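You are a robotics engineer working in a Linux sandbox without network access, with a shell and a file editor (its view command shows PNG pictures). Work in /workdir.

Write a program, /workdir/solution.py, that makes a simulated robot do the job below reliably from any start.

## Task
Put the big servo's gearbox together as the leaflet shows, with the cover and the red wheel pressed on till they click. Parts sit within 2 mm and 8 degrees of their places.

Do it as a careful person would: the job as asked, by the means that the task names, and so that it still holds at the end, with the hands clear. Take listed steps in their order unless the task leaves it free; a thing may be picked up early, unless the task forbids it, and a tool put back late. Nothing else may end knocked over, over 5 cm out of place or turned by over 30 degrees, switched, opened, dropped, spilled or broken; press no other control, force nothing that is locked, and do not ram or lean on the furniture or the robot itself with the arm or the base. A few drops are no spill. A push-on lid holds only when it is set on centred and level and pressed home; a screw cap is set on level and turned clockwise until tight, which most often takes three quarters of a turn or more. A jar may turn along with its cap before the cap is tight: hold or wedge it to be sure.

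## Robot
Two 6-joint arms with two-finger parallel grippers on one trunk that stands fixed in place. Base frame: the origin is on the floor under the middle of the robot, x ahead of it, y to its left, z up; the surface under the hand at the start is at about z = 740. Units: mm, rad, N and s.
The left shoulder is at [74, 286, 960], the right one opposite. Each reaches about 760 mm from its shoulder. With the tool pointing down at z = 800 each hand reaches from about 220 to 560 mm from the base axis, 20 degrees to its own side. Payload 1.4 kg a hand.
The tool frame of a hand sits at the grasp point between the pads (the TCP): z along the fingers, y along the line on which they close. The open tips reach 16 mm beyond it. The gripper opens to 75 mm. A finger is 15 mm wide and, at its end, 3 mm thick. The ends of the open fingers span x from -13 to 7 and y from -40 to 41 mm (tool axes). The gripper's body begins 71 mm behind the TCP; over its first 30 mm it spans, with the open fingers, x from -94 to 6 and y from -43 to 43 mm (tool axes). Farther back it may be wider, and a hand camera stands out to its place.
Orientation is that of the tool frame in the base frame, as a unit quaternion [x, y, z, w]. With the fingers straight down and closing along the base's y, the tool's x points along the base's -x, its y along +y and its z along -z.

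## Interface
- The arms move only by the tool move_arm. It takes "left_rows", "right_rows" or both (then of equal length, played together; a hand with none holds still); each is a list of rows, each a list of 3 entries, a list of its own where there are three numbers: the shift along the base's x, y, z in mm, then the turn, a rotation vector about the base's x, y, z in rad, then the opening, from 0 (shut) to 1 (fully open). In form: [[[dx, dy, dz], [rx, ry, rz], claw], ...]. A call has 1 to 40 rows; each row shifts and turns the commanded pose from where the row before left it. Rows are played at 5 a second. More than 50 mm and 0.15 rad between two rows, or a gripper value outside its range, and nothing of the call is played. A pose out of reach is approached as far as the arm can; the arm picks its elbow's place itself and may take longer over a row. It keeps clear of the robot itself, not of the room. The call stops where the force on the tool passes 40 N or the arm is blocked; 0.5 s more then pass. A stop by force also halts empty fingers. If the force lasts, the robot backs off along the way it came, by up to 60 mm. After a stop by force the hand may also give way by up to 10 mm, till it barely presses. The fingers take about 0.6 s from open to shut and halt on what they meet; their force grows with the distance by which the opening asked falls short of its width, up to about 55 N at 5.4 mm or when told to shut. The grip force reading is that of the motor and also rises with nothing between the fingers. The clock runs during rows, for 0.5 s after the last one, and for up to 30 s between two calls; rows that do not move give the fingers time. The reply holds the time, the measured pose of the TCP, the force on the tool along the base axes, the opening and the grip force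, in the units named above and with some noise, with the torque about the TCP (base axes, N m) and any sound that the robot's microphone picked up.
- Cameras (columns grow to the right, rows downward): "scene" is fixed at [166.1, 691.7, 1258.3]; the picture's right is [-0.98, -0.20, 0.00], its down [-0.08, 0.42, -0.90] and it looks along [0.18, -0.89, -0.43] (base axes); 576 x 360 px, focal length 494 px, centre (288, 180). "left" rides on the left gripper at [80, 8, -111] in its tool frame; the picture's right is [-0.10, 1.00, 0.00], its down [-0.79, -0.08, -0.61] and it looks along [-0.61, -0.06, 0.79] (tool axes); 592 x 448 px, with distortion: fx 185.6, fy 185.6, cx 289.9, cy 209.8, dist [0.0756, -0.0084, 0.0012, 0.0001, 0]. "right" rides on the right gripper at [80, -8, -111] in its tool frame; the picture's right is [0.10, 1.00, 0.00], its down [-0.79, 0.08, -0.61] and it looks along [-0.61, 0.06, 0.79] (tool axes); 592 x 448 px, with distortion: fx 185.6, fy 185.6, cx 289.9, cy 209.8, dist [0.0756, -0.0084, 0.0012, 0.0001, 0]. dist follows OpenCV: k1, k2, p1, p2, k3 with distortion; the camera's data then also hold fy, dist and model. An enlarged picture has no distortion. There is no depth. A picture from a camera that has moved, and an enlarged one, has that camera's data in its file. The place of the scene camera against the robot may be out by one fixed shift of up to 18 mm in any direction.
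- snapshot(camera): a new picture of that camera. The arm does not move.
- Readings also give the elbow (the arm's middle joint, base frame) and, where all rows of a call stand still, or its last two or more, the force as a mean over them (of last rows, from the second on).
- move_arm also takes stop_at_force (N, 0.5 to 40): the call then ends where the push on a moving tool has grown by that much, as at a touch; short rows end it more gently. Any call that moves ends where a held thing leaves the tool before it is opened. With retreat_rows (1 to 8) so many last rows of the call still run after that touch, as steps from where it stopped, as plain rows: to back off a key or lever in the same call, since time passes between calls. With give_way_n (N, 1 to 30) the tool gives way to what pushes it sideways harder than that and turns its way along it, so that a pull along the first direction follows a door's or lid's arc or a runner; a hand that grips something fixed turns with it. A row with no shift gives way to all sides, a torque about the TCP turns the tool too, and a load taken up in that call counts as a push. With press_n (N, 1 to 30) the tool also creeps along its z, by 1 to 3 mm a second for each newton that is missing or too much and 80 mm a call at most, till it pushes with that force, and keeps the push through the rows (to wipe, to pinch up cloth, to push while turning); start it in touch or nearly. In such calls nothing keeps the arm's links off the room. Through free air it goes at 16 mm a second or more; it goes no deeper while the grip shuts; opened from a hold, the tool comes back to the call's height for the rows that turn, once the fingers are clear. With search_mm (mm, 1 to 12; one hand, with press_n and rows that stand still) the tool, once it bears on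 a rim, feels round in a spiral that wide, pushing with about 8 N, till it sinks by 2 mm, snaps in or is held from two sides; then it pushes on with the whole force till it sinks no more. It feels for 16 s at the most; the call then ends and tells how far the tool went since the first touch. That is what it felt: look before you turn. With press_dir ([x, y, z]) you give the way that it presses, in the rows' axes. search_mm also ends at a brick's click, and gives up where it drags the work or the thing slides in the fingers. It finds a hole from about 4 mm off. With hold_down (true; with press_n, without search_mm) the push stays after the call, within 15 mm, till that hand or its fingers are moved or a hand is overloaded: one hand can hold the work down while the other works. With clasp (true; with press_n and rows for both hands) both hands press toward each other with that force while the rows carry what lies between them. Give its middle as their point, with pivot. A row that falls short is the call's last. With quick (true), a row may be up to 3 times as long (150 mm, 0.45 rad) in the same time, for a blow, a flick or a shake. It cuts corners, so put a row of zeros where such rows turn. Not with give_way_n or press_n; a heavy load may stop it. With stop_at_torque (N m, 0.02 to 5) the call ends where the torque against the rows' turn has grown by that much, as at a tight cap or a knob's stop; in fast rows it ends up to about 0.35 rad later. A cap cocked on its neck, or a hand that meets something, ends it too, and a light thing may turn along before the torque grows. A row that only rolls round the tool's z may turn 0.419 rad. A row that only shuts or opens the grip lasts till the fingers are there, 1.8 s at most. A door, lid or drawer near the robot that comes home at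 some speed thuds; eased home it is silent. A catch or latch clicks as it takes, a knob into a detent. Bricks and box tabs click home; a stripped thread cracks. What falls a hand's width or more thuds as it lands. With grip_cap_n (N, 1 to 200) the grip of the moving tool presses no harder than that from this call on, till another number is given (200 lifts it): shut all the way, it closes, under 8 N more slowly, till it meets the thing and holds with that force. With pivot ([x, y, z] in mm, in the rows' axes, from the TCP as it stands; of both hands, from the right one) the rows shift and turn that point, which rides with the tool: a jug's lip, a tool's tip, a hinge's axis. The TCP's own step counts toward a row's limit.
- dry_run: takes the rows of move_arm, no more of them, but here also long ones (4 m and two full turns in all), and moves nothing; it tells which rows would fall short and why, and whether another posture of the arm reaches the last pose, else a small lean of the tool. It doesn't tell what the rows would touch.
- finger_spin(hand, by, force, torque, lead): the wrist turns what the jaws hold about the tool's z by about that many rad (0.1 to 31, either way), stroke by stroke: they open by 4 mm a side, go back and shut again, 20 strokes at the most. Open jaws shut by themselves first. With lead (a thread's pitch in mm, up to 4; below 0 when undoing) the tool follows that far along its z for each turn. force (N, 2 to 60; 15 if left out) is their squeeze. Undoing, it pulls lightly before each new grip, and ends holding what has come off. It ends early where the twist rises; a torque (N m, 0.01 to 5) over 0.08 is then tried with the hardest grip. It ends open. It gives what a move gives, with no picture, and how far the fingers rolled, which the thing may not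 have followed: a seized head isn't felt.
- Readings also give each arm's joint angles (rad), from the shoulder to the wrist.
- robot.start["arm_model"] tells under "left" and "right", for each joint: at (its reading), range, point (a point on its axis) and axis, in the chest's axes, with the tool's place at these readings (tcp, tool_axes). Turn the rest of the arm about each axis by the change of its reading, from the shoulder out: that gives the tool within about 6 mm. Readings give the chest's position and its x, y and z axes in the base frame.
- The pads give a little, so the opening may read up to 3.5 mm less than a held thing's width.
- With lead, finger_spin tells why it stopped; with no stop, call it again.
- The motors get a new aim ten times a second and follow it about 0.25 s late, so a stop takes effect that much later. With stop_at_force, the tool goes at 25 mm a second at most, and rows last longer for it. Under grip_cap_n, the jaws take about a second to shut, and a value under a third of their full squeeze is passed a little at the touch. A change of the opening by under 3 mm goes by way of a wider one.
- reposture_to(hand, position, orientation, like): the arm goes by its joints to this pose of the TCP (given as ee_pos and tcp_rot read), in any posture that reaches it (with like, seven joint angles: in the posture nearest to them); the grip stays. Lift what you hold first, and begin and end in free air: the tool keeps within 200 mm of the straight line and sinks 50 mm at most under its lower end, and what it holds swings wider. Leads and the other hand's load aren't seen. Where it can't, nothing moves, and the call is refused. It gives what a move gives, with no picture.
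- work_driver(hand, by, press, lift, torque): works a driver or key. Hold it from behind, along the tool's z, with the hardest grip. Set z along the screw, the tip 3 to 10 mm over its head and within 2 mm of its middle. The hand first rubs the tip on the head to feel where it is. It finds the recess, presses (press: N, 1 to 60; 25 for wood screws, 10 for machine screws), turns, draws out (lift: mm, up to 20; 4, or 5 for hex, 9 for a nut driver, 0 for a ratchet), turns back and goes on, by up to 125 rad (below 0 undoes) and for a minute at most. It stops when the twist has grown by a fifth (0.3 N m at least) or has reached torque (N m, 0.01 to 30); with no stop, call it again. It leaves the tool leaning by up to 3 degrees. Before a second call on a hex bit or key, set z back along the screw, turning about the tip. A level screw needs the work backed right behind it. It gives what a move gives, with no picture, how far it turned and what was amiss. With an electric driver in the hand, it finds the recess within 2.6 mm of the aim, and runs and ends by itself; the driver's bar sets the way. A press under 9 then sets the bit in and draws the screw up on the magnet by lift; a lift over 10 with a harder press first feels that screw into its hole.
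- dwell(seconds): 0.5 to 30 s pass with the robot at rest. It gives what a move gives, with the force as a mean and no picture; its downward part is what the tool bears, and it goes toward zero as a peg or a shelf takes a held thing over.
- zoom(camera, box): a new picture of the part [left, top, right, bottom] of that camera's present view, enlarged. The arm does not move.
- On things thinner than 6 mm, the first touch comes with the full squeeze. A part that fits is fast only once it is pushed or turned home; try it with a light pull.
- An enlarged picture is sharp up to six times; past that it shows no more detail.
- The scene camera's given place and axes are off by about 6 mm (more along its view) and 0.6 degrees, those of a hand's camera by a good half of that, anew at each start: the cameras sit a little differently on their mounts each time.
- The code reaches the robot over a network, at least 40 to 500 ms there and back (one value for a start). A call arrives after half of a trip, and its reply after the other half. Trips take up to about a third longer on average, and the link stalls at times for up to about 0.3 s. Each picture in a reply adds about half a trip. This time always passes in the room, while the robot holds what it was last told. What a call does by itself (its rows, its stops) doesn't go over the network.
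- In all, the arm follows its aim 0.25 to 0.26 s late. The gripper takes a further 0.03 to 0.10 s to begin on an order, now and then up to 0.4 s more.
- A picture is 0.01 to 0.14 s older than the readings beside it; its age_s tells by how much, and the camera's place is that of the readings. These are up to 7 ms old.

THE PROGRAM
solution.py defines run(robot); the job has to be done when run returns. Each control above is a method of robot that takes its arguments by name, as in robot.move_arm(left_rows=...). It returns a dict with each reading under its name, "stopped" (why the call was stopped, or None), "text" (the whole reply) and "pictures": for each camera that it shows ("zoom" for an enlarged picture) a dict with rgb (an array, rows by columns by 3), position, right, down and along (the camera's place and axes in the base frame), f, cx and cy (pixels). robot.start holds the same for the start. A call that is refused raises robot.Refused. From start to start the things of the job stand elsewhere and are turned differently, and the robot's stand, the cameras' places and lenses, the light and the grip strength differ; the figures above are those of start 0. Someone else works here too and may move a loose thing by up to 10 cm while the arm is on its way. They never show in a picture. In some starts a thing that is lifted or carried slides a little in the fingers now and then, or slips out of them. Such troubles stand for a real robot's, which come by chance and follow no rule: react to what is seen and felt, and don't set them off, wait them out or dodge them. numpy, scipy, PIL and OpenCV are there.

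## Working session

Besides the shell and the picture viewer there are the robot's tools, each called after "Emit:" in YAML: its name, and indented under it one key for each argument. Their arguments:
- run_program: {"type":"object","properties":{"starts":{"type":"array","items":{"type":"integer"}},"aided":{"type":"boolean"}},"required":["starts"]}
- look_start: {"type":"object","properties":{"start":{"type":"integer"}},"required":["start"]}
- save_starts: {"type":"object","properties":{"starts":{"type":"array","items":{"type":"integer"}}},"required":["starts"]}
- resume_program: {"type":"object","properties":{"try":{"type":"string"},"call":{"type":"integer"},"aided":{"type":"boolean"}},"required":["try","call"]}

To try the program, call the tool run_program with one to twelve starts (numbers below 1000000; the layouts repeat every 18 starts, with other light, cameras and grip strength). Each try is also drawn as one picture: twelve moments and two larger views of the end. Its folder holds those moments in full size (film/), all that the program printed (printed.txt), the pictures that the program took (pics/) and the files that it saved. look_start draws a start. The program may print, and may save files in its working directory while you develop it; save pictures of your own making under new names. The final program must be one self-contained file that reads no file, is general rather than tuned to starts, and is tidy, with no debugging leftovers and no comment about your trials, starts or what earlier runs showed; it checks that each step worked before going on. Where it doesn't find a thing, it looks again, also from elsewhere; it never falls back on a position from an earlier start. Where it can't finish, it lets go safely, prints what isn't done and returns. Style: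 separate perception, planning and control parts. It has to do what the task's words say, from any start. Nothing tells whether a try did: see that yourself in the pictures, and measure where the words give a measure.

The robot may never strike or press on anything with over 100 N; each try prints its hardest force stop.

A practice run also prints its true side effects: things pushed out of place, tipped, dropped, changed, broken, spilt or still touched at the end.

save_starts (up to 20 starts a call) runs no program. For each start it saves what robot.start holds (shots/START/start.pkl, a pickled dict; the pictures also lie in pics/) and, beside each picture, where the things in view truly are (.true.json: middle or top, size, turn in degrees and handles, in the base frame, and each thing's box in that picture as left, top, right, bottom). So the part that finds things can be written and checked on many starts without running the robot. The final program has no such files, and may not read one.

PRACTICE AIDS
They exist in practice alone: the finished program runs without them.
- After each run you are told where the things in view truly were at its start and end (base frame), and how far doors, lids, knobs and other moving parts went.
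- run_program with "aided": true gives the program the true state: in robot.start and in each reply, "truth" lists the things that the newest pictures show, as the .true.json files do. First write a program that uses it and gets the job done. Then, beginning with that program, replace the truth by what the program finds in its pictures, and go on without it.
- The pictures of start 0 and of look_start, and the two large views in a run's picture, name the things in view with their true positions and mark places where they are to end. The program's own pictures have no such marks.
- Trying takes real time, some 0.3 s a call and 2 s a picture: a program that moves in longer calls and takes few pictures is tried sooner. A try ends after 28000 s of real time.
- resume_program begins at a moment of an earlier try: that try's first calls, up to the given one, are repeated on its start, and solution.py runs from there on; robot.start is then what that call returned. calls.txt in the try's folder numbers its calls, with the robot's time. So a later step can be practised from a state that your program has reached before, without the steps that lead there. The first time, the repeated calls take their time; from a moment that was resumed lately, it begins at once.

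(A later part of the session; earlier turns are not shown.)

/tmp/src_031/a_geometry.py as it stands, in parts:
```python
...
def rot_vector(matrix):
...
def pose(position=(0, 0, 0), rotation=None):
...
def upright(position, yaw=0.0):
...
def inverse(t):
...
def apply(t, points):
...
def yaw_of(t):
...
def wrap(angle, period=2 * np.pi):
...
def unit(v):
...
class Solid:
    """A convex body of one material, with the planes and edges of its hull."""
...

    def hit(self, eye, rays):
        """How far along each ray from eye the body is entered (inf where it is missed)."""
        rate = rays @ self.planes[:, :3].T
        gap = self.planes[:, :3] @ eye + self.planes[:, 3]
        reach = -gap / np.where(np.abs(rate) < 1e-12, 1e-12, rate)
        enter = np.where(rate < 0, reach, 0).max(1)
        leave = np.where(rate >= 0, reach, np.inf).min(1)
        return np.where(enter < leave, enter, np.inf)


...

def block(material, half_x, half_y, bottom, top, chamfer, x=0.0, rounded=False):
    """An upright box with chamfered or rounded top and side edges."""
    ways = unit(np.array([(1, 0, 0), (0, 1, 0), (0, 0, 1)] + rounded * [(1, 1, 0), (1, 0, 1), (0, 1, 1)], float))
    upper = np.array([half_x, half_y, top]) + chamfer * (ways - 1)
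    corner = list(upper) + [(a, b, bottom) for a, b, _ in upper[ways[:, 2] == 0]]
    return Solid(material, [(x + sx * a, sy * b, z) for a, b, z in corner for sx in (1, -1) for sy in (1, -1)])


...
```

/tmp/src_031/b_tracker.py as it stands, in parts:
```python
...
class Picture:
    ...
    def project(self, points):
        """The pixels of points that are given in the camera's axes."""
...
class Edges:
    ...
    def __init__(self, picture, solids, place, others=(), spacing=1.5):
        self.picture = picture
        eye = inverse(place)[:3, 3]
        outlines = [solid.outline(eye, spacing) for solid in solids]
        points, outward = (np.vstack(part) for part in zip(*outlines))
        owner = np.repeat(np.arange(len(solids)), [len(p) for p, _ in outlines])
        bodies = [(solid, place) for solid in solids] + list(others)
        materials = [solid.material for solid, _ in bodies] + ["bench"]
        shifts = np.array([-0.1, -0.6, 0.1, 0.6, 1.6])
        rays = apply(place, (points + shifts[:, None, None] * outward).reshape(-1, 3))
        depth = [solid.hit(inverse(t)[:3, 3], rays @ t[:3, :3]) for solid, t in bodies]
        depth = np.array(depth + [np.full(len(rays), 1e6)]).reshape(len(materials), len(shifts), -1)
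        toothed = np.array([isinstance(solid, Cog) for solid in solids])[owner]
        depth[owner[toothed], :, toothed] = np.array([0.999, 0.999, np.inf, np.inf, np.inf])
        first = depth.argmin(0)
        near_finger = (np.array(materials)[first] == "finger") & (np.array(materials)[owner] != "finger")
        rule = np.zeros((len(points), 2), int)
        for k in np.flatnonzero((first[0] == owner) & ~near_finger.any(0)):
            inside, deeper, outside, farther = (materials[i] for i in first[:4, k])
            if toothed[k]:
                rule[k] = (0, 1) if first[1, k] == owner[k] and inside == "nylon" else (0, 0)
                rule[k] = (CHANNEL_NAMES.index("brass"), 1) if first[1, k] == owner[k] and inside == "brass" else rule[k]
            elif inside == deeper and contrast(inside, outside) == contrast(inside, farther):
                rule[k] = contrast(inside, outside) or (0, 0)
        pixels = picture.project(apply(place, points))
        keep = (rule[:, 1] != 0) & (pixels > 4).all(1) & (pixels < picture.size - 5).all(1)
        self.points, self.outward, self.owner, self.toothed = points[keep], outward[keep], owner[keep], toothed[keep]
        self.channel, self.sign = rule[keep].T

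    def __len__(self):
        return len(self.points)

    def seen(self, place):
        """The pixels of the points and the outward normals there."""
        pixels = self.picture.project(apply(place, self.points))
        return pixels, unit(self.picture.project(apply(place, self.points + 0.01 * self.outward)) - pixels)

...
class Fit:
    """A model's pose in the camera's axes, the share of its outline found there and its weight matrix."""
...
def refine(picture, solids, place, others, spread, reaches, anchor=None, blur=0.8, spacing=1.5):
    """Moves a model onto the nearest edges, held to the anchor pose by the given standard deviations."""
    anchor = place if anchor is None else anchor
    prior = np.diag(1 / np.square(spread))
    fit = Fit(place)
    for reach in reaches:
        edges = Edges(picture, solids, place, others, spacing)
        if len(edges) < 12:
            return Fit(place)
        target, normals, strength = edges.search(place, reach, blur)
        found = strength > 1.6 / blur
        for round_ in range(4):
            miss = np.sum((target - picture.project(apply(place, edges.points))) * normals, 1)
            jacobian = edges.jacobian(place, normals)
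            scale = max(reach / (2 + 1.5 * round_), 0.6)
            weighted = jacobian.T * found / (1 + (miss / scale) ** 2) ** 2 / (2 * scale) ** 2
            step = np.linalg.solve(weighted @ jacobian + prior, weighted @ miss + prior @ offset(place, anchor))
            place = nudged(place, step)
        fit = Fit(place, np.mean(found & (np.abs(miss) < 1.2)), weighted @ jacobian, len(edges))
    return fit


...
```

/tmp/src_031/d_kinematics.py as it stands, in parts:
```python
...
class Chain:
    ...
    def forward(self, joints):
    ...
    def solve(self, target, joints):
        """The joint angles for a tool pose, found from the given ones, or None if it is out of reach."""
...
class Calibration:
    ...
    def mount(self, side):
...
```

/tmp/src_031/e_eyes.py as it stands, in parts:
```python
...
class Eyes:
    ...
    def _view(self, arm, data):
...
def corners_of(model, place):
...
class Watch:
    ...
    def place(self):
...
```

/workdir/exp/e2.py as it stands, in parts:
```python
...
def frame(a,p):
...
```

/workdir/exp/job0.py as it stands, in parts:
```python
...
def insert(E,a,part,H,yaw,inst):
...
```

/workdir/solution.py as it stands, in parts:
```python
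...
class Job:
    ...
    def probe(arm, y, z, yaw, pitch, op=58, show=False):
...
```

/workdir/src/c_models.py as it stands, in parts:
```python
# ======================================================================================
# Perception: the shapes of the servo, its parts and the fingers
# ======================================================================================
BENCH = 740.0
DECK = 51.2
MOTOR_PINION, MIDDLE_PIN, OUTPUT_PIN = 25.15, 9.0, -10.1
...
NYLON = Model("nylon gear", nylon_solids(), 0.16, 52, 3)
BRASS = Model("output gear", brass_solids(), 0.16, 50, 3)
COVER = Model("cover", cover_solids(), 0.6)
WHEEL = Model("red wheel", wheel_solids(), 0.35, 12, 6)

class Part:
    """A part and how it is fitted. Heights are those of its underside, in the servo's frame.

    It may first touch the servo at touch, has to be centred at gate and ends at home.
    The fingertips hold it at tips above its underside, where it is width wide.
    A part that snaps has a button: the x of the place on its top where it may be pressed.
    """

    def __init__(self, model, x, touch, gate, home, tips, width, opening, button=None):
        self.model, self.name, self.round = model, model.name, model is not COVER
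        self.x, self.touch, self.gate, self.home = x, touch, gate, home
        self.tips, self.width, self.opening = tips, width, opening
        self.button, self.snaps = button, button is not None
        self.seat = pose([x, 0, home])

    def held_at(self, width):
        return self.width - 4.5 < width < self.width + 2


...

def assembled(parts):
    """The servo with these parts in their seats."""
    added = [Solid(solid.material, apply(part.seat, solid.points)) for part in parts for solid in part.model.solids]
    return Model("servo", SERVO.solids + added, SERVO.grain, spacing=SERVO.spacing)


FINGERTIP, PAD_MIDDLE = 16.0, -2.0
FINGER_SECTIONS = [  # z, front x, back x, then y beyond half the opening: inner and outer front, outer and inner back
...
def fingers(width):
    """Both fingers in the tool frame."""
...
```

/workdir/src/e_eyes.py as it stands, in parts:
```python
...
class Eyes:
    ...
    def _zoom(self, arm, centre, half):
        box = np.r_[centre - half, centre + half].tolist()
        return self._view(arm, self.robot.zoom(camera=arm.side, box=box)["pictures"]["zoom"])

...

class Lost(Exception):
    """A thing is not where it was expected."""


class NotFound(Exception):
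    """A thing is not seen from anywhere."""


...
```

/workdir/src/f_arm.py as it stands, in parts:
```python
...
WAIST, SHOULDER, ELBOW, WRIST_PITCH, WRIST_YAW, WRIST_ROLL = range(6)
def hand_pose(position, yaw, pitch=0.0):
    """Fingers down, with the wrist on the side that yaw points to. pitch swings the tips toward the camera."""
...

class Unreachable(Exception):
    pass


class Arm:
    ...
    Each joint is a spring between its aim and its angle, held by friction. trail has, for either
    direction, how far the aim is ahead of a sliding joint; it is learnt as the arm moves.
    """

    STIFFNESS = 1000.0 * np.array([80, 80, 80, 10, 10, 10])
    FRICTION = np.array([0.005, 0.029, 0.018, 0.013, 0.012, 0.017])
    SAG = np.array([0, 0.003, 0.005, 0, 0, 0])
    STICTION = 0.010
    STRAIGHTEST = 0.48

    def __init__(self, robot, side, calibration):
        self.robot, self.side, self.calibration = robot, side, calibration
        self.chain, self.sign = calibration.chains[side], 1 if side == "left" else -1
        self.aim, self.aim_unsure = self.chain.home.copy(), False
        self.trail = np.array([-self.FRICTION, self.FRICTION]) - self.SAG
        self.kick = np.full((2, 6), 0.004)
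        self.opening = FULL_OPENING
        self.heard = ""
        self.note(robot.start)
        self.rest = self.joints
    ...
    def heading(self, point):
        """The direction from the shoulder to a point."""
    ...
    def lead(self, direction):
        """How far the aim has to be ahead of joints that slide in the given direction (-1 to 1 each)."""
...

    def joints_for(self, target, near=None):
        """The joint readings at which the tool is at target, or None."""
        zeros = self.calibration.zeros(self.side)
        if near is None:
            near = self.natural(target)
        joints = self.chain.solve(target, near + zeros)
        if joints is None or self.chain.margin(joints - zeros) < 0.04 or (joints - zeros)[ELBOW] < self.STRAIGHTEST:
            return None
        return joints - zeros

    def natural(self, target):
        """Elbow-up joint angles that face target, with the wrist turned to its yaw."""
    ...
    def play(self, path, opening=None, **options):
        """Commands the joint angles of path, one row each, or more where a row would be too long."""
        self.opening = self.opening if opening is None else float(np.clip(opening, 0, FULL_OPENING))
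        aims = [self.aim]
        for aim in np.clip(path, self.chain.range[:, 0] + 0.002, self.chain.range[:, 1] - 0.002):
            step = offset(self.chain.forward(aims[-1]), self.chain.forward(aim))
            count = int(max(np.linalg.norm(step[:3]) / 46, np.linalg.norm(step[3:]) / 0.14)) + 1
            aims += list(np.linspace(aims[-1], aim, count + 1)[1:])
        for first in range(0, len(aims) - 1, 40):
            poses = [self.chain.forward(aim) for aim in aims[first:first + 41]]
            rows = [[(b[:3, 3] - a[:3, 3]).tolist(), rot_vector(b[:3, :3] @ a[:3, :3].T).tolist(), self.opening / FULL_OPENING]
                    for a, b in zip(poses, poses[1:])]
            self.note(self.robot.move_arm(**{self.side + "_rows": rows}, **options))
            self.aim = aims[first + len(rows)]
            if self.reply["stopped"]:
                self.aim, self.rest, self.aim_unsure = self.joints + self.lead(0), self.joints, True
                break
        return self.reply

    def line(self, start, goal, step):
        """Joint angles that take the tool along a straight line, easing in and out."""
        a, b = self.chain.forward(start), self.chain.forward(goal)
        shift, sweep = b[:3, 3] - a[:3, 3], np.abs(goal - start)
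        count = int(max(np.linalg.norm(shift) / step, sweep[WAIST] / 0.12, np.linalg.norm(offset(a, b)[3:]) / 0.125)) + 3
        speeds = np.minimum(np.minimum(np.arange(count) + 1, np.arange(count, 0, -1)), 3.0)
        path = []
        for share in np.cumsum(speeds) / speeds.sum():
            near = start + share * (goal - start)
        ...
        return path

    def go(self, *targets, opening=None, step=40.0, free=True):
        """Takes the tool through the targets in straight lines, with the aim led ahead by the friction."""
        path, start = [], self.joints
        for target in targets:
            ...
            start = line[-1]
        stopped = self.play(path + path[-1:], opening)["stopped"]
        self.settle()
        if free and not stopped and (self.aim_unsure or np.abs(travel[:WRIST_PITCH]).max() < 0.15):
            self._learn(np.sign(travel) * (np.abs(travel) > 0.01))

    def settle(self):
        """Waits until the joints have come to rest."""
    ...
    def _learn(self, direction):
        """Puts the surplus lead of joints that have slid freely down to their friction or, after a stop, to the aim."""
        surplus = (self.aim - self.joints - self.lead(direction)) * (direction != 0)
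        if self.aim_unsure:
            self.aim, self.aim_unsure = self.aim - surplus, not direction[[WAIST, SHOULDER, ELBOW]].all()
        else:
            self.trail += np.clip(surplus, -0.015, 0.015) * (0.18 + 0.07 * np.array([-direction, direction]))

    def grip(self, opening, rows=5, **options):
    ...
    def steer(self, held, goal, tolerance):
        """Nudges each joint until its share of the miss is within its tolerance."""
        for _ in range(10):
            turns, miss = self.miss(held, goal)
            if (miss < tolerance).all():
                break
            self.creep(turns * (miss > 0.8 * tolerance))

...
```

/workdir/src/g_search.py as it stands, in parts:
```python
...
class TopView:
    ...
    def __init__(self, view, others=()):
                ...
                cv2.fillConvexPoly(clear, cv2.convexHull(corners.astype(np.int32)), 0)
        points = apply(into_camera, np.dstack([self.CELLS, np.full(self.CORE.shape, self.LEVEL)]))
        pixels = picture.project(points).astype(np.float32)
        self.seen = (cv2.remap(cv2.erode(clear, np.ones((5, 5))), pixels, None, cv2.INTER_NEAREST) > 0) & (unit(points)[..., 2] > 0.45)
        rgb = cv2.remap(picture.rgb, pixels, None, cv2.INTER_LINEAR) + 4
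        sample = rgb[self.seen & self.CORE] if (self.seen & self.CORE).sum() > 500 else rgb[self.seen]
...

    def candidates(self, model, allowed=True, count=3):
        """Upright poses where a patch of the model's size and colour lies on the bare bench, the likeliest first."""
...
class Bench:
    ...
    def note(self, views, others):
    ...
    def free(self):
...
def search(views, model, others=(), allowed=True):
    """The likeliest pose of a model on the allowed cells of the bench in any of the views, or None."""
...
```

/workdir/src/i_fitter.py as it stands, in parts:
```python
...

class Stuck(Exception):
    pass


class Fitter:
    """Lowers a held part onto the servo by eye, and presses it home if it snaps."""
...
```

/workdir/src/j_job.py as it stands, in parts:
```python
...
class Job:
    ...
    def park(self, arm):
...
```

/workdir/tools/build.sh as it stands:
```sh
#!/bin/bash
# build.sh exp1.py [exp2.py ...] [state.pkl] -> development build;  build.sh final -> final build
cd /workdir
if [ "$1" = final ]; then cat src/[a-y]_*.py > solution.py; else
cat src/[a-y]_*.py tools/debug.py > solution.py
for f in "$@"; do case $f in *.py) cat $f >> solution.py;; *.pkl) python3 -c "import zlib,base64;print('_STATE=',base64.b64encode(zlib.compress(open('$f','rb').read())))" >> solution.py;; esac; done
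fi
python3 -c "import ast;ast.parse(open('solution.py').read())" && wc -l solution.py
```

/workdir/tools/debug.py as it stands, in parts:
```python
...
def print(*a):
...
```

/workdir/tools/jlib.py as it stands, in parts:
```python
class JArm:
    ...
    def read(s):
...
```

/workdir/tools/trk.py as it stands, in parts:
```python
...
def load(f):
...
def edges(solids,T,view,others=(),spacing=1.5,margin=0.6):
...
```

View /workdir/view/a.png

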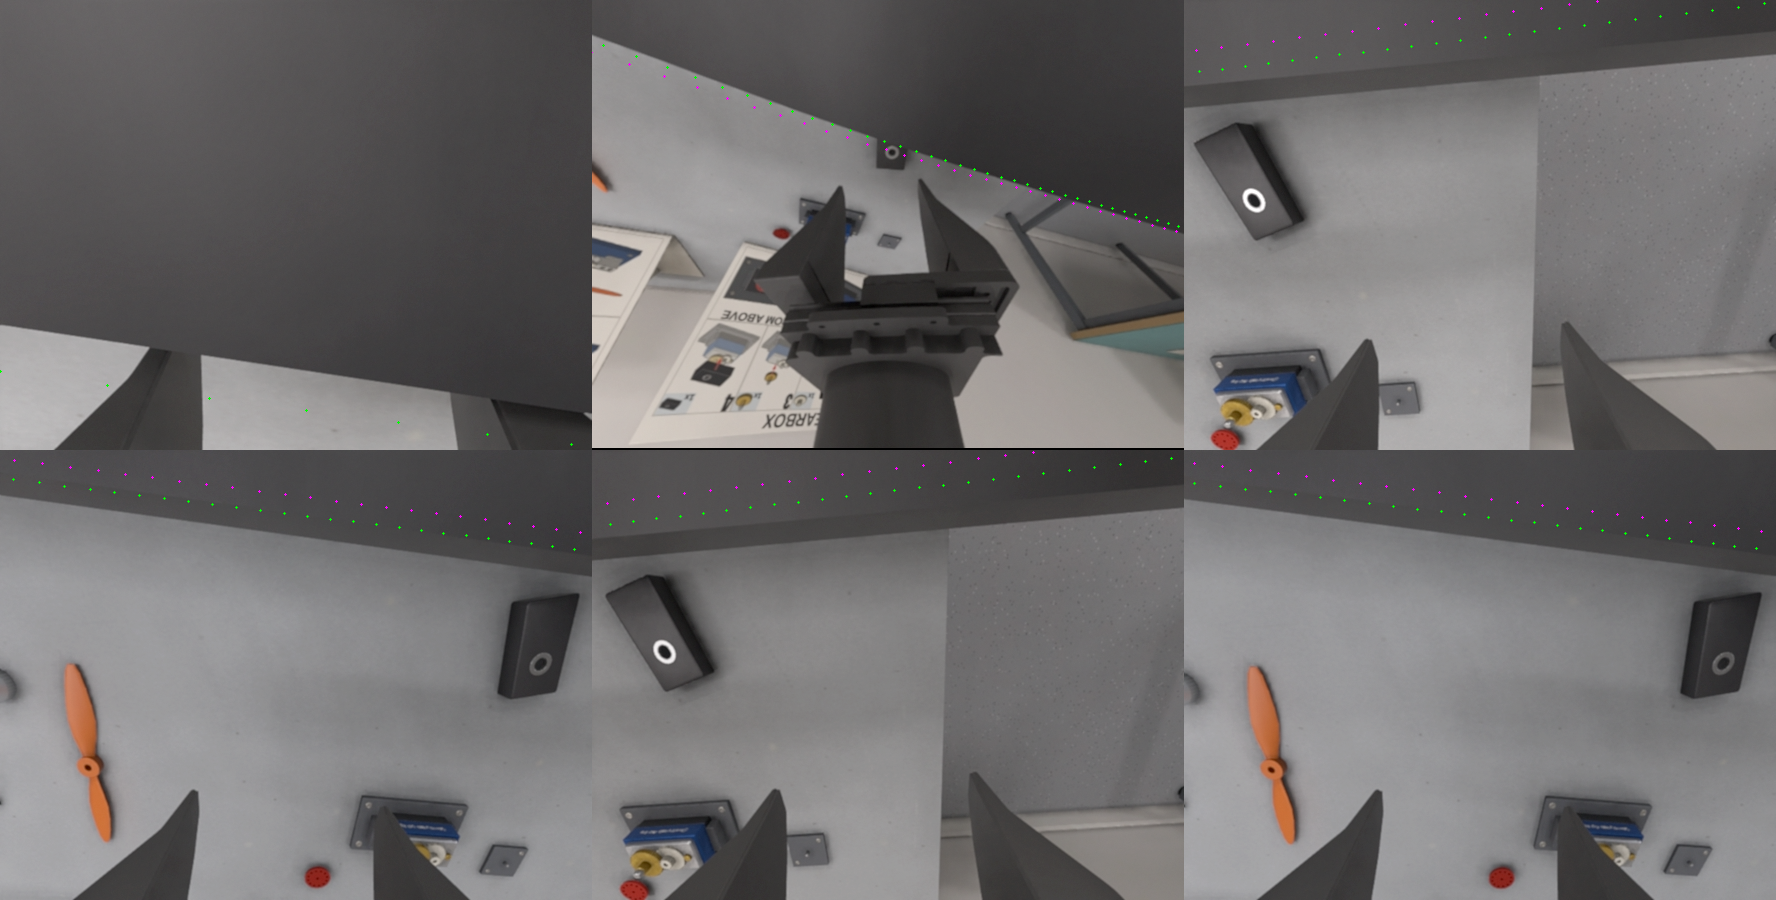

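View /workdir/start0/pics/000_scene.png

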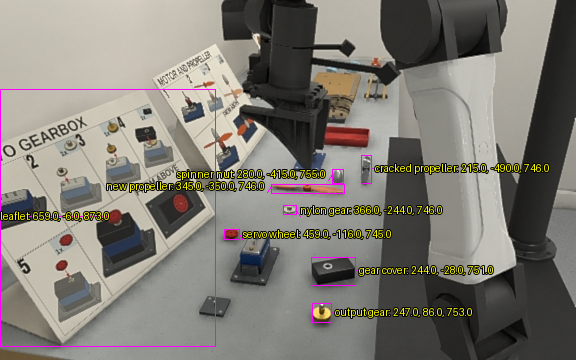

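```bash
cd /workdir && cat > exp/keep2.py <<'E'

import pickle
def run(robot):
    job = Job(robot)
    for arm in job.arms: job.park(arm)
    out = []
    rng = np.random.default_rng(0)
    for arm in job.arms:
        arm.go(hand_pose([380, 40 * arm.sign, 900], -0.6 * arm.sign))
        for k in range(60):
            z, yaw, pitch = rng.uniform(725, 790), rng.uniform(-0.7, 1.5) * -arm.sign, rng.choice([-0.24, 0, 0.12, 0.24, 0.36, 0.48])
            a = arm.chain.forward(arm.aim); b = hand_pose([310, 40 * arm.sign, z], yaw, pitch)
            rows = [[(b[:3, 3] - a[:3, 3]).tolist(), rot_vector(b[:3, :3] @ a[:3, :3].T).tolist(), 0.7]] + [[[-4, 0, 0], [0, 0, 0], 0.7]] * 39
            r = robot.dry_run(**{arm.side + '_rows': rows})
            out.append((arm.side, z, yaw, pitch, r['text']))
        job.parked.discard(arm); job.park(arm)
    pickle.dump(out, open('probe.pkl', 'wb'))
    arm = job.arms[1]
    arm.go(hand_pose([380, -40, 900], 0.6))
    print('before', arm.chain.forward(arm.aim)[:3, 3], arm.reply['right_ee_pos'], arm.aim - arm.joints)
    goal = arm.chain.forward(arm.joints + [0.2, -0.2, 0.2, 0.1, 0.1, 0.2])
    r = robot.reposture_to(hand='right', position=goal[:3, 3].tolist(), orientation=Rotation.from_matrix(goal[:3, :3]).as_quat().tolist())
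    print(goal[:3, 3], r['text']); arm.note(r); q = arm.chain.solve(goal, arm.joints); print(np.round(1000 * (q - arm.joints)))
    arm.aim = q
    for d in (1, -1, 1):
        arm.play(list(np.linspace(arm.aim, arm.aim + d * 0.1 * np.array([1, -1, 1, 1, 1, 1]), 5))); arm.settle(); print(np.round(1000 * (arm.aim - arm.joints)), np.round(1000 * arm.lead(d * np.array([1, -1, 1, 1, 1, 1]))))
E
tools/build.sh exp/keep2.py
```

```text
1755 solution.py
```

Emit:
run_program:
  starts: [41]

```text
start 41: the program ran to its end; ended at 73 s after 145 calls; force stops 0; side effects: none; picture: runs/040_start41/film.png
truly, at the start (base frame, mm): nylon gear middle [227.0, 57.0, 746.0], turned 66.0 degrees; output gear middle [337.0, 84.0, 753.0], turned -85.0 degrees; gear cover middle [234.0, -36.0, 751.0], turned -83.0 degrees; servo wheel middle [305.0, -82.0, 745.0], turned 106.0 degrees; new propeller middle [345.0, -350.0, 746.0], turned 0.0 degrees; leaflet middle [610.0, -20.0, 873.0], turned -89.0 degrees; spinner nut middle [280.0, -415.0, 755.0], turned -90.0 degrees; cracked propeller middle [215.0, -490.0, 746.0], turned -90.0 degrees
truly, at the end (base frame, mm): nylon gear middle [227.0, 57.0, 746.0], turned 66.0 degrees; output gear middle [337.0, 84.0, 753.0], turned -85.0 degrees; gear cover middle [234.0, -36.0, 751.0], turned -83.0 degrees; servo wheel middle [305.0, -82.0, 745.0], turned 106.0 degrees; leaflet middle [610.0, -20.0, 873.0], turned -89.0 degrees; new propeller middle [345.0, -350.0, 746.0], turned 0.0 degrees; spinner nut middle [280.0, -415.0, 755.0], turned -90.0 degrees
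before [378.65 -36.84 895.18] [380.3, -37.6, 899.1] [ 0.01  0.01 -0.    0.    0.   -0.02]
[287.4  -32.81 937.39] time: 60.5
left_ee_pos: [251.9, 399.4, 979.6]
left_tcp_rot: [-0.23, 0.973, 0.007, -0.002]
left_wrist_force: [-0.1, 0.2, -1.4]
left_ft_torque: [0.03, 0.0, 0.03]
left_grip_width: 74.9
left_grasp_force: 0.1
left_joint angles: [-0.468, -0.042, 0.0, 1.869, 1.318, 1.585, -0.003]
left_elbow: [70.7, 305.3, 1221.5]
right_ee_pos: [286.2, -22.1, 934.5]
right_tcp_rot: [-0.32, 0.946, -0.045, -0.02]
right_wrist_force: [0.4, 1.4, 1.8]
right_ft_torque: [0.06, -0.07, 0.05]
right_grip_width: 75.1
right_grasp_force: 0.1
right_joint angles: [0.885, 0.599, 0.0, 1.243, 1.382, 1.627, 0.234]
right_elbow: [165.2, -164.9, 1178.0]
chest position: [0.1, 0.1, 960.0]
chest axes: [[1.0, 0.0, 0.0001], [0.0, 1.0, 0.0], [-0.0001, 0.0, 1.0]]
[-11. -14.  15.  19.  33.  41.]
[  6. -26.   9.  18.  12.  17.] [  5. -32.  13.  13.  12.  17.]
[ -7.  16. -11. -17. -13. -15.] [ -5.  26. -23. -13. -12. -17.]
[  8. -29.  16.  14.  15.  20.] [  5. -32.  13.  13.  12.  17.]
```

```bash
cd /workdir && python3 - <<'E'
exec(open('tools/dev.py').read())
import re
P=pickle.load(open('runs/040_start41/probe.pkl','rb'))
D=[]
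for side,z,yaw,pitch,t in P:
    m=re.search(r'\(row (\d+): ([^;]*); short by ([\d.]+)',t)
    if not m: D.append((side,z,yaw,pitch,150,'none')); continue
    D.append((side,z,yaw,pitch,310-4*(int(m[1])-1)+float(m[3]),m[2]))
def box(x0,x1,y0,y1,z0,z1,s=6): 
    g=np.array(np.meshgrid(*[np.linspace(a,b,int((b-a)/s)+2) for a,b in((x0,x1),(y0,y1),(z0,z1))])).reshape(3,-1).T; return g
def minx(H,z,yaw,pitch,top=863):
    p=apply(hand_pose([0,0,z],yaw,pitch),H); p=p[p[:,2]<top]; return 158-p[:,0].min()
F=box(-20,11,-50,50,-71,16); B=box(-94,11,-70,70,-140,-71)
for side,z,yaw,pitch,x,why in sorted(D,key=lambda d:(d[3],d[0],d[2])):
    s=1 if side=='left' else -1
    C=box(55,105,-22+8*s,22+8*s,-135,-100)
    print(side[0],f"{z:.0f} {yaw:5.2f} {pitch:5.2f} {x:.0f} | {minx(np.vstack([F,B]),z,yaw,pitch):.0f} {minx(np.vstack([F,B,C]),z,yaw,pitch):.0f}", '' if 'body' in why else why)
E
```

```text
l 781 -1.46 -0.24 229 | 231 231 
l 736 -1.20 -0.24 230 | 238 238 
l 726 -1.09 -0.24 224 | 240 240 
l 761 -0.61 -0.24 269 | 227 275 
l 772 -0.46 -0.24 269 | 218 281 
l 760 -0.27 -0.24 287 | 211 290 
l 763  0.04 -0.24 292 | 197 290 
l 727  0.43 -0.24 287 | 227 292 
l 780  0.55 -0.24 215 | 222 282 
r 751 -0.70 -0.24 274 | 233 280 
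r 781 -0.57 -0.24 216 | 221 281 
r 772 -0.51 -0.24 271 | 221 286 
r 767 -0.10 -0.24 287 | 199 292 
r 769 -0.00 -0.24 286 | 191 288 
r 726  0.10 -0.24 292 | 209 293 
r 766  0.39 -0.24 280 | 217 285 
r 769  0.87 -0.24 242 | 234 252 
r 757  0.94 -0.24 241 | 236 248 
r 771  1.04 -0.24 229 | 235 236 
r 771  1.11 -0.24 230 | 235 235 
r 789  1.16 -0.24 230 | 234 234 
r 730  1.21 -0.24 226 | 239 239 
r 764  1.42 -0.24 230 | 232 232 
r 737  1.42 -0.24 230 | 233 233 
l 758 -1.34  0.00 228 | 229 229 
l 741 -1.25  0.00 227 | 228 228 
l 733  0.07  0.00 267 | 174 265 
l 766  0.11  0.00 177 | 176 176 
r 763 -0.43  0.00 195 | 197 197 
r 771 -0.05  0.00 174 | 173 173 
r 750  0.25  0.00 252 | 186 263 
r 773  1.17  0.00 225 | 227 227 
r 751  1.22  0.00 225 | 228 228 
r 737  1.24  0.00 227 | 228 228 
l 766 -1.34  0.12 226 | 227 227 
l 753 -0.66  0.12 203 | 203 226 
l 787 -0.40  0.12 188 | 189 189 
l 774 -0.39  0.12 188 | 189 189 
l 778  0.69  0.12 203 | 205 205 
r 750 -0.54  0.12 196 | 196 253 
r 746 -0.29  0.12 182 | 184 255 
r 753  0.23  0.12 179 | 182 235 
r 764  0.74  0.12 206 | 207 207 
r 784  0.99  0.12 217 | 218 218 
r 788  1.01  0.12 217 | 218 218 
r 789  1.44  0.12 227 | 228 228 
l 730 -1.13  0.24 215 | 219 219 
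l 744 -0.23  0.24 173 | 184 222 
l 776 -0.21  0.24 176 | 183 183 
l 747 -0.16  0.24 169 | 180 211 
l 787 -0.11  0.24 174 | 178 178 
l 787  0.37  0.24 185 | 190 190 
l 784  0.61  0.24 194 | 198 198 
r 762 -0.69  0.24 198 | 201 201 
r 776 -0.50  0.24 189 | 195 195 
r 784 -0.42  0.24 186 | 192 192 
r 781 -0.16  0.24 175 | 180 180 
r 745 -0.11  0.24 166 | 178 217 
r 777  0.01  0.24 167 | 173 173 
r 752  0.49  0.24 188 | 194 194 
r 778  0.77  0.24 203 | 203 203 
r 758  0.96  0.24 212 | 212 212 
r 731  1.46  0.24 225 | 227 227 
l 750 -1.49  0.36 226 | 227 227 
l 760 -1.36  0.36 223 | 223 223 
l 752 -1.13  0.36 215 | 215 215 
l 752 -1.10  0.36 215 | 214 214 
l 726 -0.97  0.36 191 | 208 208 
l 767 -0.65  0.36 193 | 201 201 
l 763 -0.52  0.36 186 | 197 197 
l 745 -0.37  0.36 175 | 191 191 
l 762 -0.01  0.36 159 | 174 174 
l 761  0.07  0.36 162 | 177 177 
l 785  0.11  0.36 173 | 180 180 
l 776  0.17  0.36 173 | 182 182 
l 783  0.20  0.36 176 | 184 184 
l 769  0.26  0.36 175 | 186 186 
l 740  0.59  0.36 186 | 199 210 
r 762 -0.49  0.36 185 | 196 196 
r 763 -0.27  0.36 173 | 187 187 
r 750  0.02  0.36 150 | 175 175 none
r 740  0.10  0.36 150 | 179 201 none
r 771  0.31  0.36 178 | 189 189 
r 738  0.46  0.36 179 | 194 207 
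r 738  0.57  0.36 185 | 198 205 
r 789  0.60  0.36 193 | 199 199 
r 756  1.09  0.36 214 | 213 213 
r 771  1.38  0.36 224 | 224 224 
r 757  1.48  0.36 226 | 226 226 
r 747  1.49  0.36 227 | 227 227 
l 785 -1.43  0.48 224 | 224 224 
l 783 -1.11  0.48 212 | 210 210 
l 728 -0.91  0.48 171 | 208 208 
l 727 -0.91  0.48 171 | 208 208 
l 732 -0.90  0.48 173 | 208 208 
l 773 -0.86  0.48 199 | 207 207 
l 770 -0.73  0.48 194 | 204 204 
l 784 -0.63  0.48 192 | 201 201 
l 787 -0.31  0.48 181 | 190 190 
l 735 -0.29  0.48 159 | 189 189 
l 747 -0.25  0.48 162 | 187 187 
l 734 -0.19  0.48 150 | 184 187 none
l 770 -0.16  0.48 167 | 183 183 
l 786 -0.09  0.48 171 | 179 179 
l 729 -0.04  0.48 150 | 177 196 none
l 762  0.13  0.48 161 | 182 182 
l 756  0.19  0.48 162 | 184 184 
l 751  0.26  0.48 165 | 188 188 
l 749  0.47  0.48 177 | 196 196 
l 765  0.64  0.48 189 | 202 202 
r 737  0.15  0.48 150 | 183 183 none
r 736  0.17  0.48 150 | 183 187 none
r 776  0.37  0.48 179 | 192 192 
r 782  0.42  0.48 183 | 194 194 
r 761  0.57  0.48 185 | 199 199 
r 785  0.95  0.48 204 | 209 209 
r 769  1.11  0.48 212 | 211 211 
r 729  1.14  0.48 183 | 212 212 
r 756  1.20  0.48 216 | 215 215 
r 752  1.23  0.48 217 | 216 216 
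```

```bash
cd /workdir && rm -rf /tmp/src_038 && cp -r src /tmp/src_038 && python3 - <<'E'
import re
def sub(f,a,b,n=1):
    s=open('src/'+f).read(); assert s.count(a)>=1,(f,a); assert n!=1 or s.count(a)==1,(f,a,s.count(a)); open('src/'+f,'w').write(s.replace(a,b))

# geometry
sub('a_geometry.py','''    def hit(self, eye, rays):''','''    def along_edges(self, count):
        """So many points on each edge."""
        return np.linspace(self.points[self.ends[:, 0]], self.points[self.ends[:, 1]], count).reshape(-1, 3)

    def distance(self, points):
        """How far the nearest of the points is from the body, at least."""
        return (points @ self.planes[:, :3].T + self.planes[:, 3]).max(1).min()

    def hit(self, eye, rays):''')
sub('a_geometry.py','''def block(material''','''def box(material, xs, ys, zs):
    return Solid(material, [(x, y, z) for x in xs for y in ys for z in zs])


def block(material''')

# tracker: holes count only where they show
sub('b_tracker.py','''        fit = Fit(place, np.mean(found & (np.abs(miss) < 1.2)), weighted @ jacobian, len(edges))
''','''        fit = Fit(place, edges.share(found & (np.abs(miss) < 1.2)), weighted @ jacobian, len(edges))
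''')
sub('b_tracker.py','''        self.channel, self.sign = rule[keep].T
''','''        self.channel, self.sign = rule[keep].T
        self.faint = np.array(materials)[self.owner] == "hole"
''')
sub('b_tracker.py','''    def seen(self, place):''','''    def share(self, found):
        """How much of the outline is found. Small holes vanish in a shadow, so a fit without them counts nearly as much."""
        return max(found.mean(), 0.76 * found[~self.faint].sum() / max((~self.faint).sum(), 12))

    def seen(self, place):''')

# models
s=open('src/c_models.py').read()
a=s.index('class Part:'); b=s.index('def assembled')
s=s[:a]+'''class Grip:
    """The fingertips close from opening on a part where it is width wide, at tips above its underside.

    turn is the yaw of the hand against the part, or None if that is free.
    """

    def __init__(self, tips, width, opening, turn=None):
        self.tips, self.width, self.opening, self.turn = tips, width, opening, turn
        self.tight = opening - width < 10

    def holds(self, width):
        return self.width - 4.5 < width < self.width + 2


class Part:
    """A part and how it is fitted. Heights are those of its underside, in the servo's frame.

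    It may first touch the servo at touch, has to be centred at gate and ends at home.
    It is fitted with the first of its grips; the others serve to move it on the bench.
    A part that snaps has a button: the x of the place on its top where it may be pressed.
    """

    def __init__(self, model, x, touch, gate, home, grips, button=None):
        self.model, self.name, self.round = model, model.name, model is not COVER
        self.x, self.touch, self.gate, self.home = x, touch, gate, home
        self.grips, self.button, self.snaps = grips, button, button is not None
        self.seat = pose([x, 0, home])


PARTS = [Part(NYLON, MIDDLE_PIN, 62.0, 62.0, DECK, [Grip(6.2, 10.9, 30)]),
         Part(BRASS, OUTPUT_PIN, 61.2, 61.2, DECK, [Grip(13.2, 8.8, 26)]),
         Part(COVER, 0.0, 62.0, 57.0, 44.9, [Grip(8.5, 38.0, 58, 0.0), Grip(10.0, 70.0, 75, np.pi / 2)], button=14.0),
         Part(WHEEL, OUTPUT_PIN, 79.5, 79.5, 71.8, [Grip(3.5, 30.0, 48)], button=0.0)]


'''+s[b:]
s=s.replace('''FINGERTIP, PAD_MIDDLE''','''PLATFORM = box("platform", (-200, 158), (-900, 900), (815, 863))
FINGERTIP, PAD_MIDDLE''',1)
s=s.replace('the shapes of the servo, its parts and the fingers','the shapes of the servo, its parts and the robot')
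open('src/c_models.py','w').write(s)

# arm
sub('f_arm.py','''    STRAIGHTEST = 0.48
''','''    STRAIGHTEST = 0.48
    GUARDED = np.vstack([box("hand", *sides).along_edges(12) for sides in (
        ((-20, 11), (-50, 50), (-71, FINGERTIP)), ((-94, 11), (-70, 70), (-140, -71)), ((55, 105), (-30, 30), (-135, -100)))])
''')
sub('f_arm.py','''    def joints_for(self, target, near=None):
        """The joint readings at which the tool is at target, or None."""
        zeros = self.calibration.zeros(self.side)
        if near is None:
            near = self.natural(target)
        joints = self.chain.solve(target, near + zeros)
''','''    def platform_room(self, joints):
        """How far the hand is from where the robot keeps it off its own platform, with the aim led downward or not."""
        aims = joints, joints + self.lead(np.eye(6)[SHOULDER]) + self.STICTION * np.eye(6)[SHOULDER]
        return min(PLATFORM.distance(apply(self.chain.forward(aim), self.GUARDED)) for aim in aims)

    def joints_for(self, target):
        """The joint readings at which the tool is at target, or None."""
        zeros = self.calibration.zeros(self.side)
        joints = self.chain.solve(target, self.natural(target) + zeros)
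''')
sub('f_arm.py','''            if self.reply["stopped"]:
''','''            if self.reply["stopped"] or "out of reach" in self.reply["text"]:
''')
sub('f_arm.py','''    def line(self, start, goal, step):''','''    def reset_aim(self):
        """After a stop, gives the arm a known aim again. The hand has to be in free air."""
        aim = self.joints + self.lead(0)
        goal = self.chain.forward(aim)
        try:
            self.note(self.robot.reposture_to(hand=self.side, position=goal[:3, 3].tolist(), like=np.insert(aim, 2, 0).tolist(),
                                              orientation=Rotation.from_matrix(goal[:3, :3]).as_quat().tolist()))
            self.aim, self.rest = aim, self.joints
        except self.robot.Refused as refusal:
            print(refusal)
        self.aim_unsure = False

    def line(self, start, goal, step):''')
sub('f_arm.py','''        stopped = self.play(path + path[-1:], opening)["stopped"]
        self.settle()
        if free and not stopped and (self.aim_unsure or np.abs(travel[:WRIST_PITCH]).max() < 0.15):
''','''        self.play(path + path[-1:], opening)
        self.settle()
        if free and not self.aim_unsure and np.abs(travel[:WRIST_PITCH]).max() < 0.15:
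''')
sub('f_arm.py','''        """Puts the surplus lead of joints that have slid freely down to their friction or, after a stop, to the aim."""
        surplus = (self.aim - self.joints - self.lead(direction)) * (direction != 0)
        if self.aim_unsure:
            self.aim, self.aim_unsure = self.aim - surplus, not direction[[WAIST, SHOULDER, ELBOW]].all()
        else:
            self.trail += np.clip(surplus, -0.015, 0.015) * (0.18 + 0.07 * np.array([-direction, direction]))
''','''        """Puts the surplus lead of joints that have slid freely down to their friction."""
        surplus = (self.aim - self.joints - self.lead(direction)) * (direction != 0)
        self.trail += np.clip(surplus, -0.015, 0.015) * (0.18 + 0.07 * np.array([-direction, direction]))
''')
sub('f_arm.py','''        """Nudges each joint until its share of the miss is within its tolerance."""
        for _ in range(10):
            turns, miss = self.miss(held, goal)
''','''        """Nudges each joint until its share of the miss is within its tolerance."""
        for _ in range(10):
            if self.aim_unsure:
                raise Stuck(f"the {self.side} arm has been stopped on its way")
            turns, miss = self.miss(held, goal)
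''')
sub('f_arm.py','''class Unreachable(Exception):
    pass
''','''class Stuck(Trouble):
    """A thing does not go where it should."""


class Unreachable(Trouble):
    """No posture of the arm gets the hand there."""
''')
sub('e_eyes.py','''class Lost(Exception):
    """A thing is not where it was expected."""


class NotFound(Exception):
    """A thing is not seen from anywhere."""
''','''class Trouble(Exception):
    """A step has not worked."""


class Lost(Trouble):
    """A thing is not where it was expected."""


class NotFound(Trouble):
    """A thing is not seen from anywhere."""
''')
sub('e_eyes.py','''        box = np.r_[centre - half, centre + half].tolist()
        return self._view(arm, self.robot.zoom(camera=arm.side, box=box)["pictures"]["zoom"])''','''        part = np.r_[centre - half, centre + half].tolist()
        return self._view(arm, self.robot.zoom(camera=arm.side, box=part)["pictures"]["zoom"])''')
sub('i_fitter.py','''class Stuck(Exception):
    pass


''','')

# search: the platform hides the near bench
sub('g_search.py','''        points = apply(into_camera, np.dstack([self.CELLS, np.full(self.CORE.shape, self.LEVEL)]))
        pixels = picture.project(points).astype(np.float32)
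        self.seen = (cv2.remap(cv2.erode(clear, np.ones((5, 5))), pixels, None, cv2.INTER_NEAREST) > 0) & (unit(points)[..., 2] > 0.45)
''','''        cells, eye = np.dstack([self.CELLS, np.full(self.CORE.shape, self.LEVEL)]), view.camera[:3, 3]
        points = apply(into_camera, cells)
        pixels = picture.project(points).astype(np.float32)
        self.seen = (cv2.remap(cv2.erode(clear, np.ones((5, 5))), pixels, None, cv2.INTER_NEAREST) > 0) & (unit(points)[..., 2] > 0.45)
        self.seen &= PLATFORM.hit(eye - [6, 0, 0], cells[:, 0] - eye)[:, None] > 1
''')
sub('g_search.py','''allowed=True, count=3)''','''allowed=True, count=4)''')
E
cat > src/h_planner.py <<'E'


# ======================================================================================
# Planning: which arm takes a part, and how it holds it
# ======================================================================================

def grasp_pose(grip, place, yaw, pitch):
    """The tool pose that holds a part between the fingertips, with the hand turned as near to yaw as the grip allows."""
    turn = yaw - yaw_of(place)
    if grip.turn is not None:
        turn -= wrap(turn - grip.turn, np.pi)
    return place @ hand_pose([0, 0, grip.tips + 3 + 4 * abs(pitch)], turn, pitch) @ pose([-PAD_MIDDLE, 0, 3 - FINGERTIP])


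class Move:
    """An arm takes a part with this grip, pitch and yaw, and sets it down at spot, or in its seat if that is None."""

    def __init__(self, cost, arm=None, grip=None, pitch=0.0, yaw=0.0, final_yaw=0.0, spot=None):
        self.cost, self.arm, self.grip, self.spot = cost, arm, grip, spot
        self.pitch, self.yaw, self.final_yaw = pitch, yaw, final_yaw

    def over(self, place, height):
        """The tool pose so high above the grasp of the part at place."""
        return pose([0, 0, height]) @ grasp_pose(self.grip, place, self.yaw, self.pitch)


def hand_points(opening):
    """Points on the fingers, the gripper's body and the camera, in the tool frame."""
    body = np.mgrid[-94:7:25, -43:44:43, -71:-70].reshape(3, -1).T
    camera = np.mgrid[20:106:17, -30:31:20, -115:-84:30].reshape(3, -1).T
    return np.vstack([solid.along_edges(5) for solid in fingers(opening).solids] + [body, camera])


class Planner:
    PITCHES = (0.0, -0.12, -0.24, 0.18, -0.36, 0.36, -0.48, -0.6, -0.72)
    SEAT_COSTS = {0.0: 0, -0.12: 0, -0.24: 0, -0.36: 0.5, -0.48: 4, -0.6: 9}
    TURNS = np.radians(np.arange(-100, 101, 20))
    DETOUR, SETBACK = 7.0, 2.5

    def __init__(self, arms, calibration, bench):
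        self.arms, self.calibration, self.bench = arms, calibration, bench
        self.setbacks = []

    def note_setback(self, arm, part, place, yaw):
        """Makes it less likely that the same hold is tried at the same place again."""
        self.setbacks.append((arm, part, place[:3, 3], yaw))

    def _setbacks(self, arm, part, place, yaw):
        return sum(one is arm and thing is part and np.linalg.norm(where - place[:3, 3]) < 20 and abs(wrap(turn - yaw)) < 0.3
                   for one, thing, where, turn in self.setbacks)

    @staticmethod
    def _strain(arm, tool):
        """How badly the arm can be steered at this pose: with a straight elbow, near a joint's stop or near the platform."""
        joints = arm.joints_for(tool)
        if joints is None:
            return np.inf
        margin, room = arm.chain.margin(joints), arm.platform_room(joints)
        if margin < 0.1 or room < 5:
            return np.inf
        return ((max(1.15 - joints[ELBOW], 0) / 0.3) ** 2 + (max(0.3 - margin, 0) / 0.15) ** 2
                + (joints[WRIST_ROLL] / 2) ** 2 + (max(20 - room, 0) / 5) ** 2)

    def _crowding(self, arm, part, place, tool, points, obstacles):
        """How near the hand comes to other things, and how much of the part they hide from its camera."""
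        points, eye = apply(tool, points), (tool @ self.calibration.mount(arm.side))[:3, 3]
        outline = corners_of(part.model, place)
        room, hidden = np.clip(self.bench.room(points), 4, 18), PLATFORM.hit(eye - [10, 0, 0], outline - eye) < 1
        for model, where in obstacles:
            if np.linalg.norm(where[:2, 3] - place[:2, 3]) < model.radius + 130:
                local, local_eye, local_outline = (apply(inverse(where), p) for p in (points, eye, outline))
                for solid in model.solids:
                    room = min(room, solid.distance(local))
                    hidden |= solid.hit(local_eye, local_outline - local_eye) < 1
        if room < 2 or points[:, 2].min() < outline[:, 2].min() + 0.5:
            return np.inf
        return ((18 - room) / 6) ** 2 + 8 * hidden.mean()

    def _holds(self, part, place, obstacles, grips, pitch_costs):
        """The lowest cost and the yaw for it, for each arm and each way in which the part can sit in its hand."""
        best = {}
        for arm, grip in itertools.product(self.arms, grips):
            points = hand_points(grip.opening)
            yaws = arm.heading(place[:3, 3]) + self.TURNS if part.round else yaw_of(place) + grip.turn + np.array([0, np.pi])
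            for pitch, (k, yaw) in itertools.product(pitch_costs, enumerate(yaws)):
                tool, way = grasp_pose(grip, place, yaw, pitch), (arm, grip, pitch, 0 if part.round else k)
                lowest = best.get(way, (np.inf,))[0]
                cost = pitch_costs[pitch] + (pitch / 0.3) ** 2 / 2 + 3 * grip.tight + self._strain(arm, tool)
                cost += self.SETBACK * self._setbacks(arm, part, place, yaw)
                if cost < lowest:
                    cost += self._crowding(arm, part, place, tool, points, obstacles)
                if cost < lowest:
                    best[way] = cost, yaw
        return best

    @staticmethod
    def _join(sources, targets, weight, spot=None):
        moves = [Move(cost + weight * targets[way][0], *way[:3], yaw, targets[way][1], spot)
                 for way, (cost, yaw) in sources.items() if way in targets]
        return min(moves, key=lambda move: move.cost, default=Move(np.inf))

    def plan(self, part, place, obstacles, spots):
        """The next move: into the seat, or to one of the bare spots if the part is much better taken from there."""
        pitches = dict.fromkeys(self.PITCHES, 0)
        sources = self._holds(part, place, obstacles, part.grips, pitches)
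        seats = self._holds(part, self.calibration.servo @ part.seat, (), part.grips[:1], self.SEAT_COSTS)
        best = self._join(sources, seats, 2)
        if sources and best.cost > self.DETOUR + self._join(sources, sources, 0).cost + self._join(seats, seats, 1).cost:
            for spot, yaw in itertools.product(self._choose(spots()), (0.0,) if part.round else np.arange(8) * np.pi / 4):
                there = upright([*spot, BENCH], yaw)
                holds = self._holds(part, there, obstacles, part.grips, pitches)
                move = self._join(sources, holds, 1, there)
                move.cost += self._join(holds, seats, 2).cost + self.DETOUR
                best = min(best, move, key=lambda one: one.cost)
        if best.arm is None:
            raise Unreachable(f"no hand can take the {part.name} where it lies")
        return best

    def _choose(self, spots):
        """Of the spots that are well clear of the platform, the handiest for both arms and the one for each of them."""
        spots = spots[spots[:, 0] > PLATFORM.points[:, 0].max() + 120]
        if not len(spots):
            return []
        strain = np.array([np.abs(np.linalg.norm(spots - arm.chain.points[0][:2], axis=1) - 330) for arm in self.arms])
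        return spots[np.unique([(np.array(share) @ strain ** 2).argmin() for share in ((1, 1), (1, 0.15), (0.15, 1))])]
E
sed -i '1i import itertools\n' src/a_geometry.py; head -8 src/a_geometry.py
```

```text
import itertools

import cv2
import numpy as np
from scipy.spatial import ConvexHull
from scipy.spatial.transform import Rotation
```

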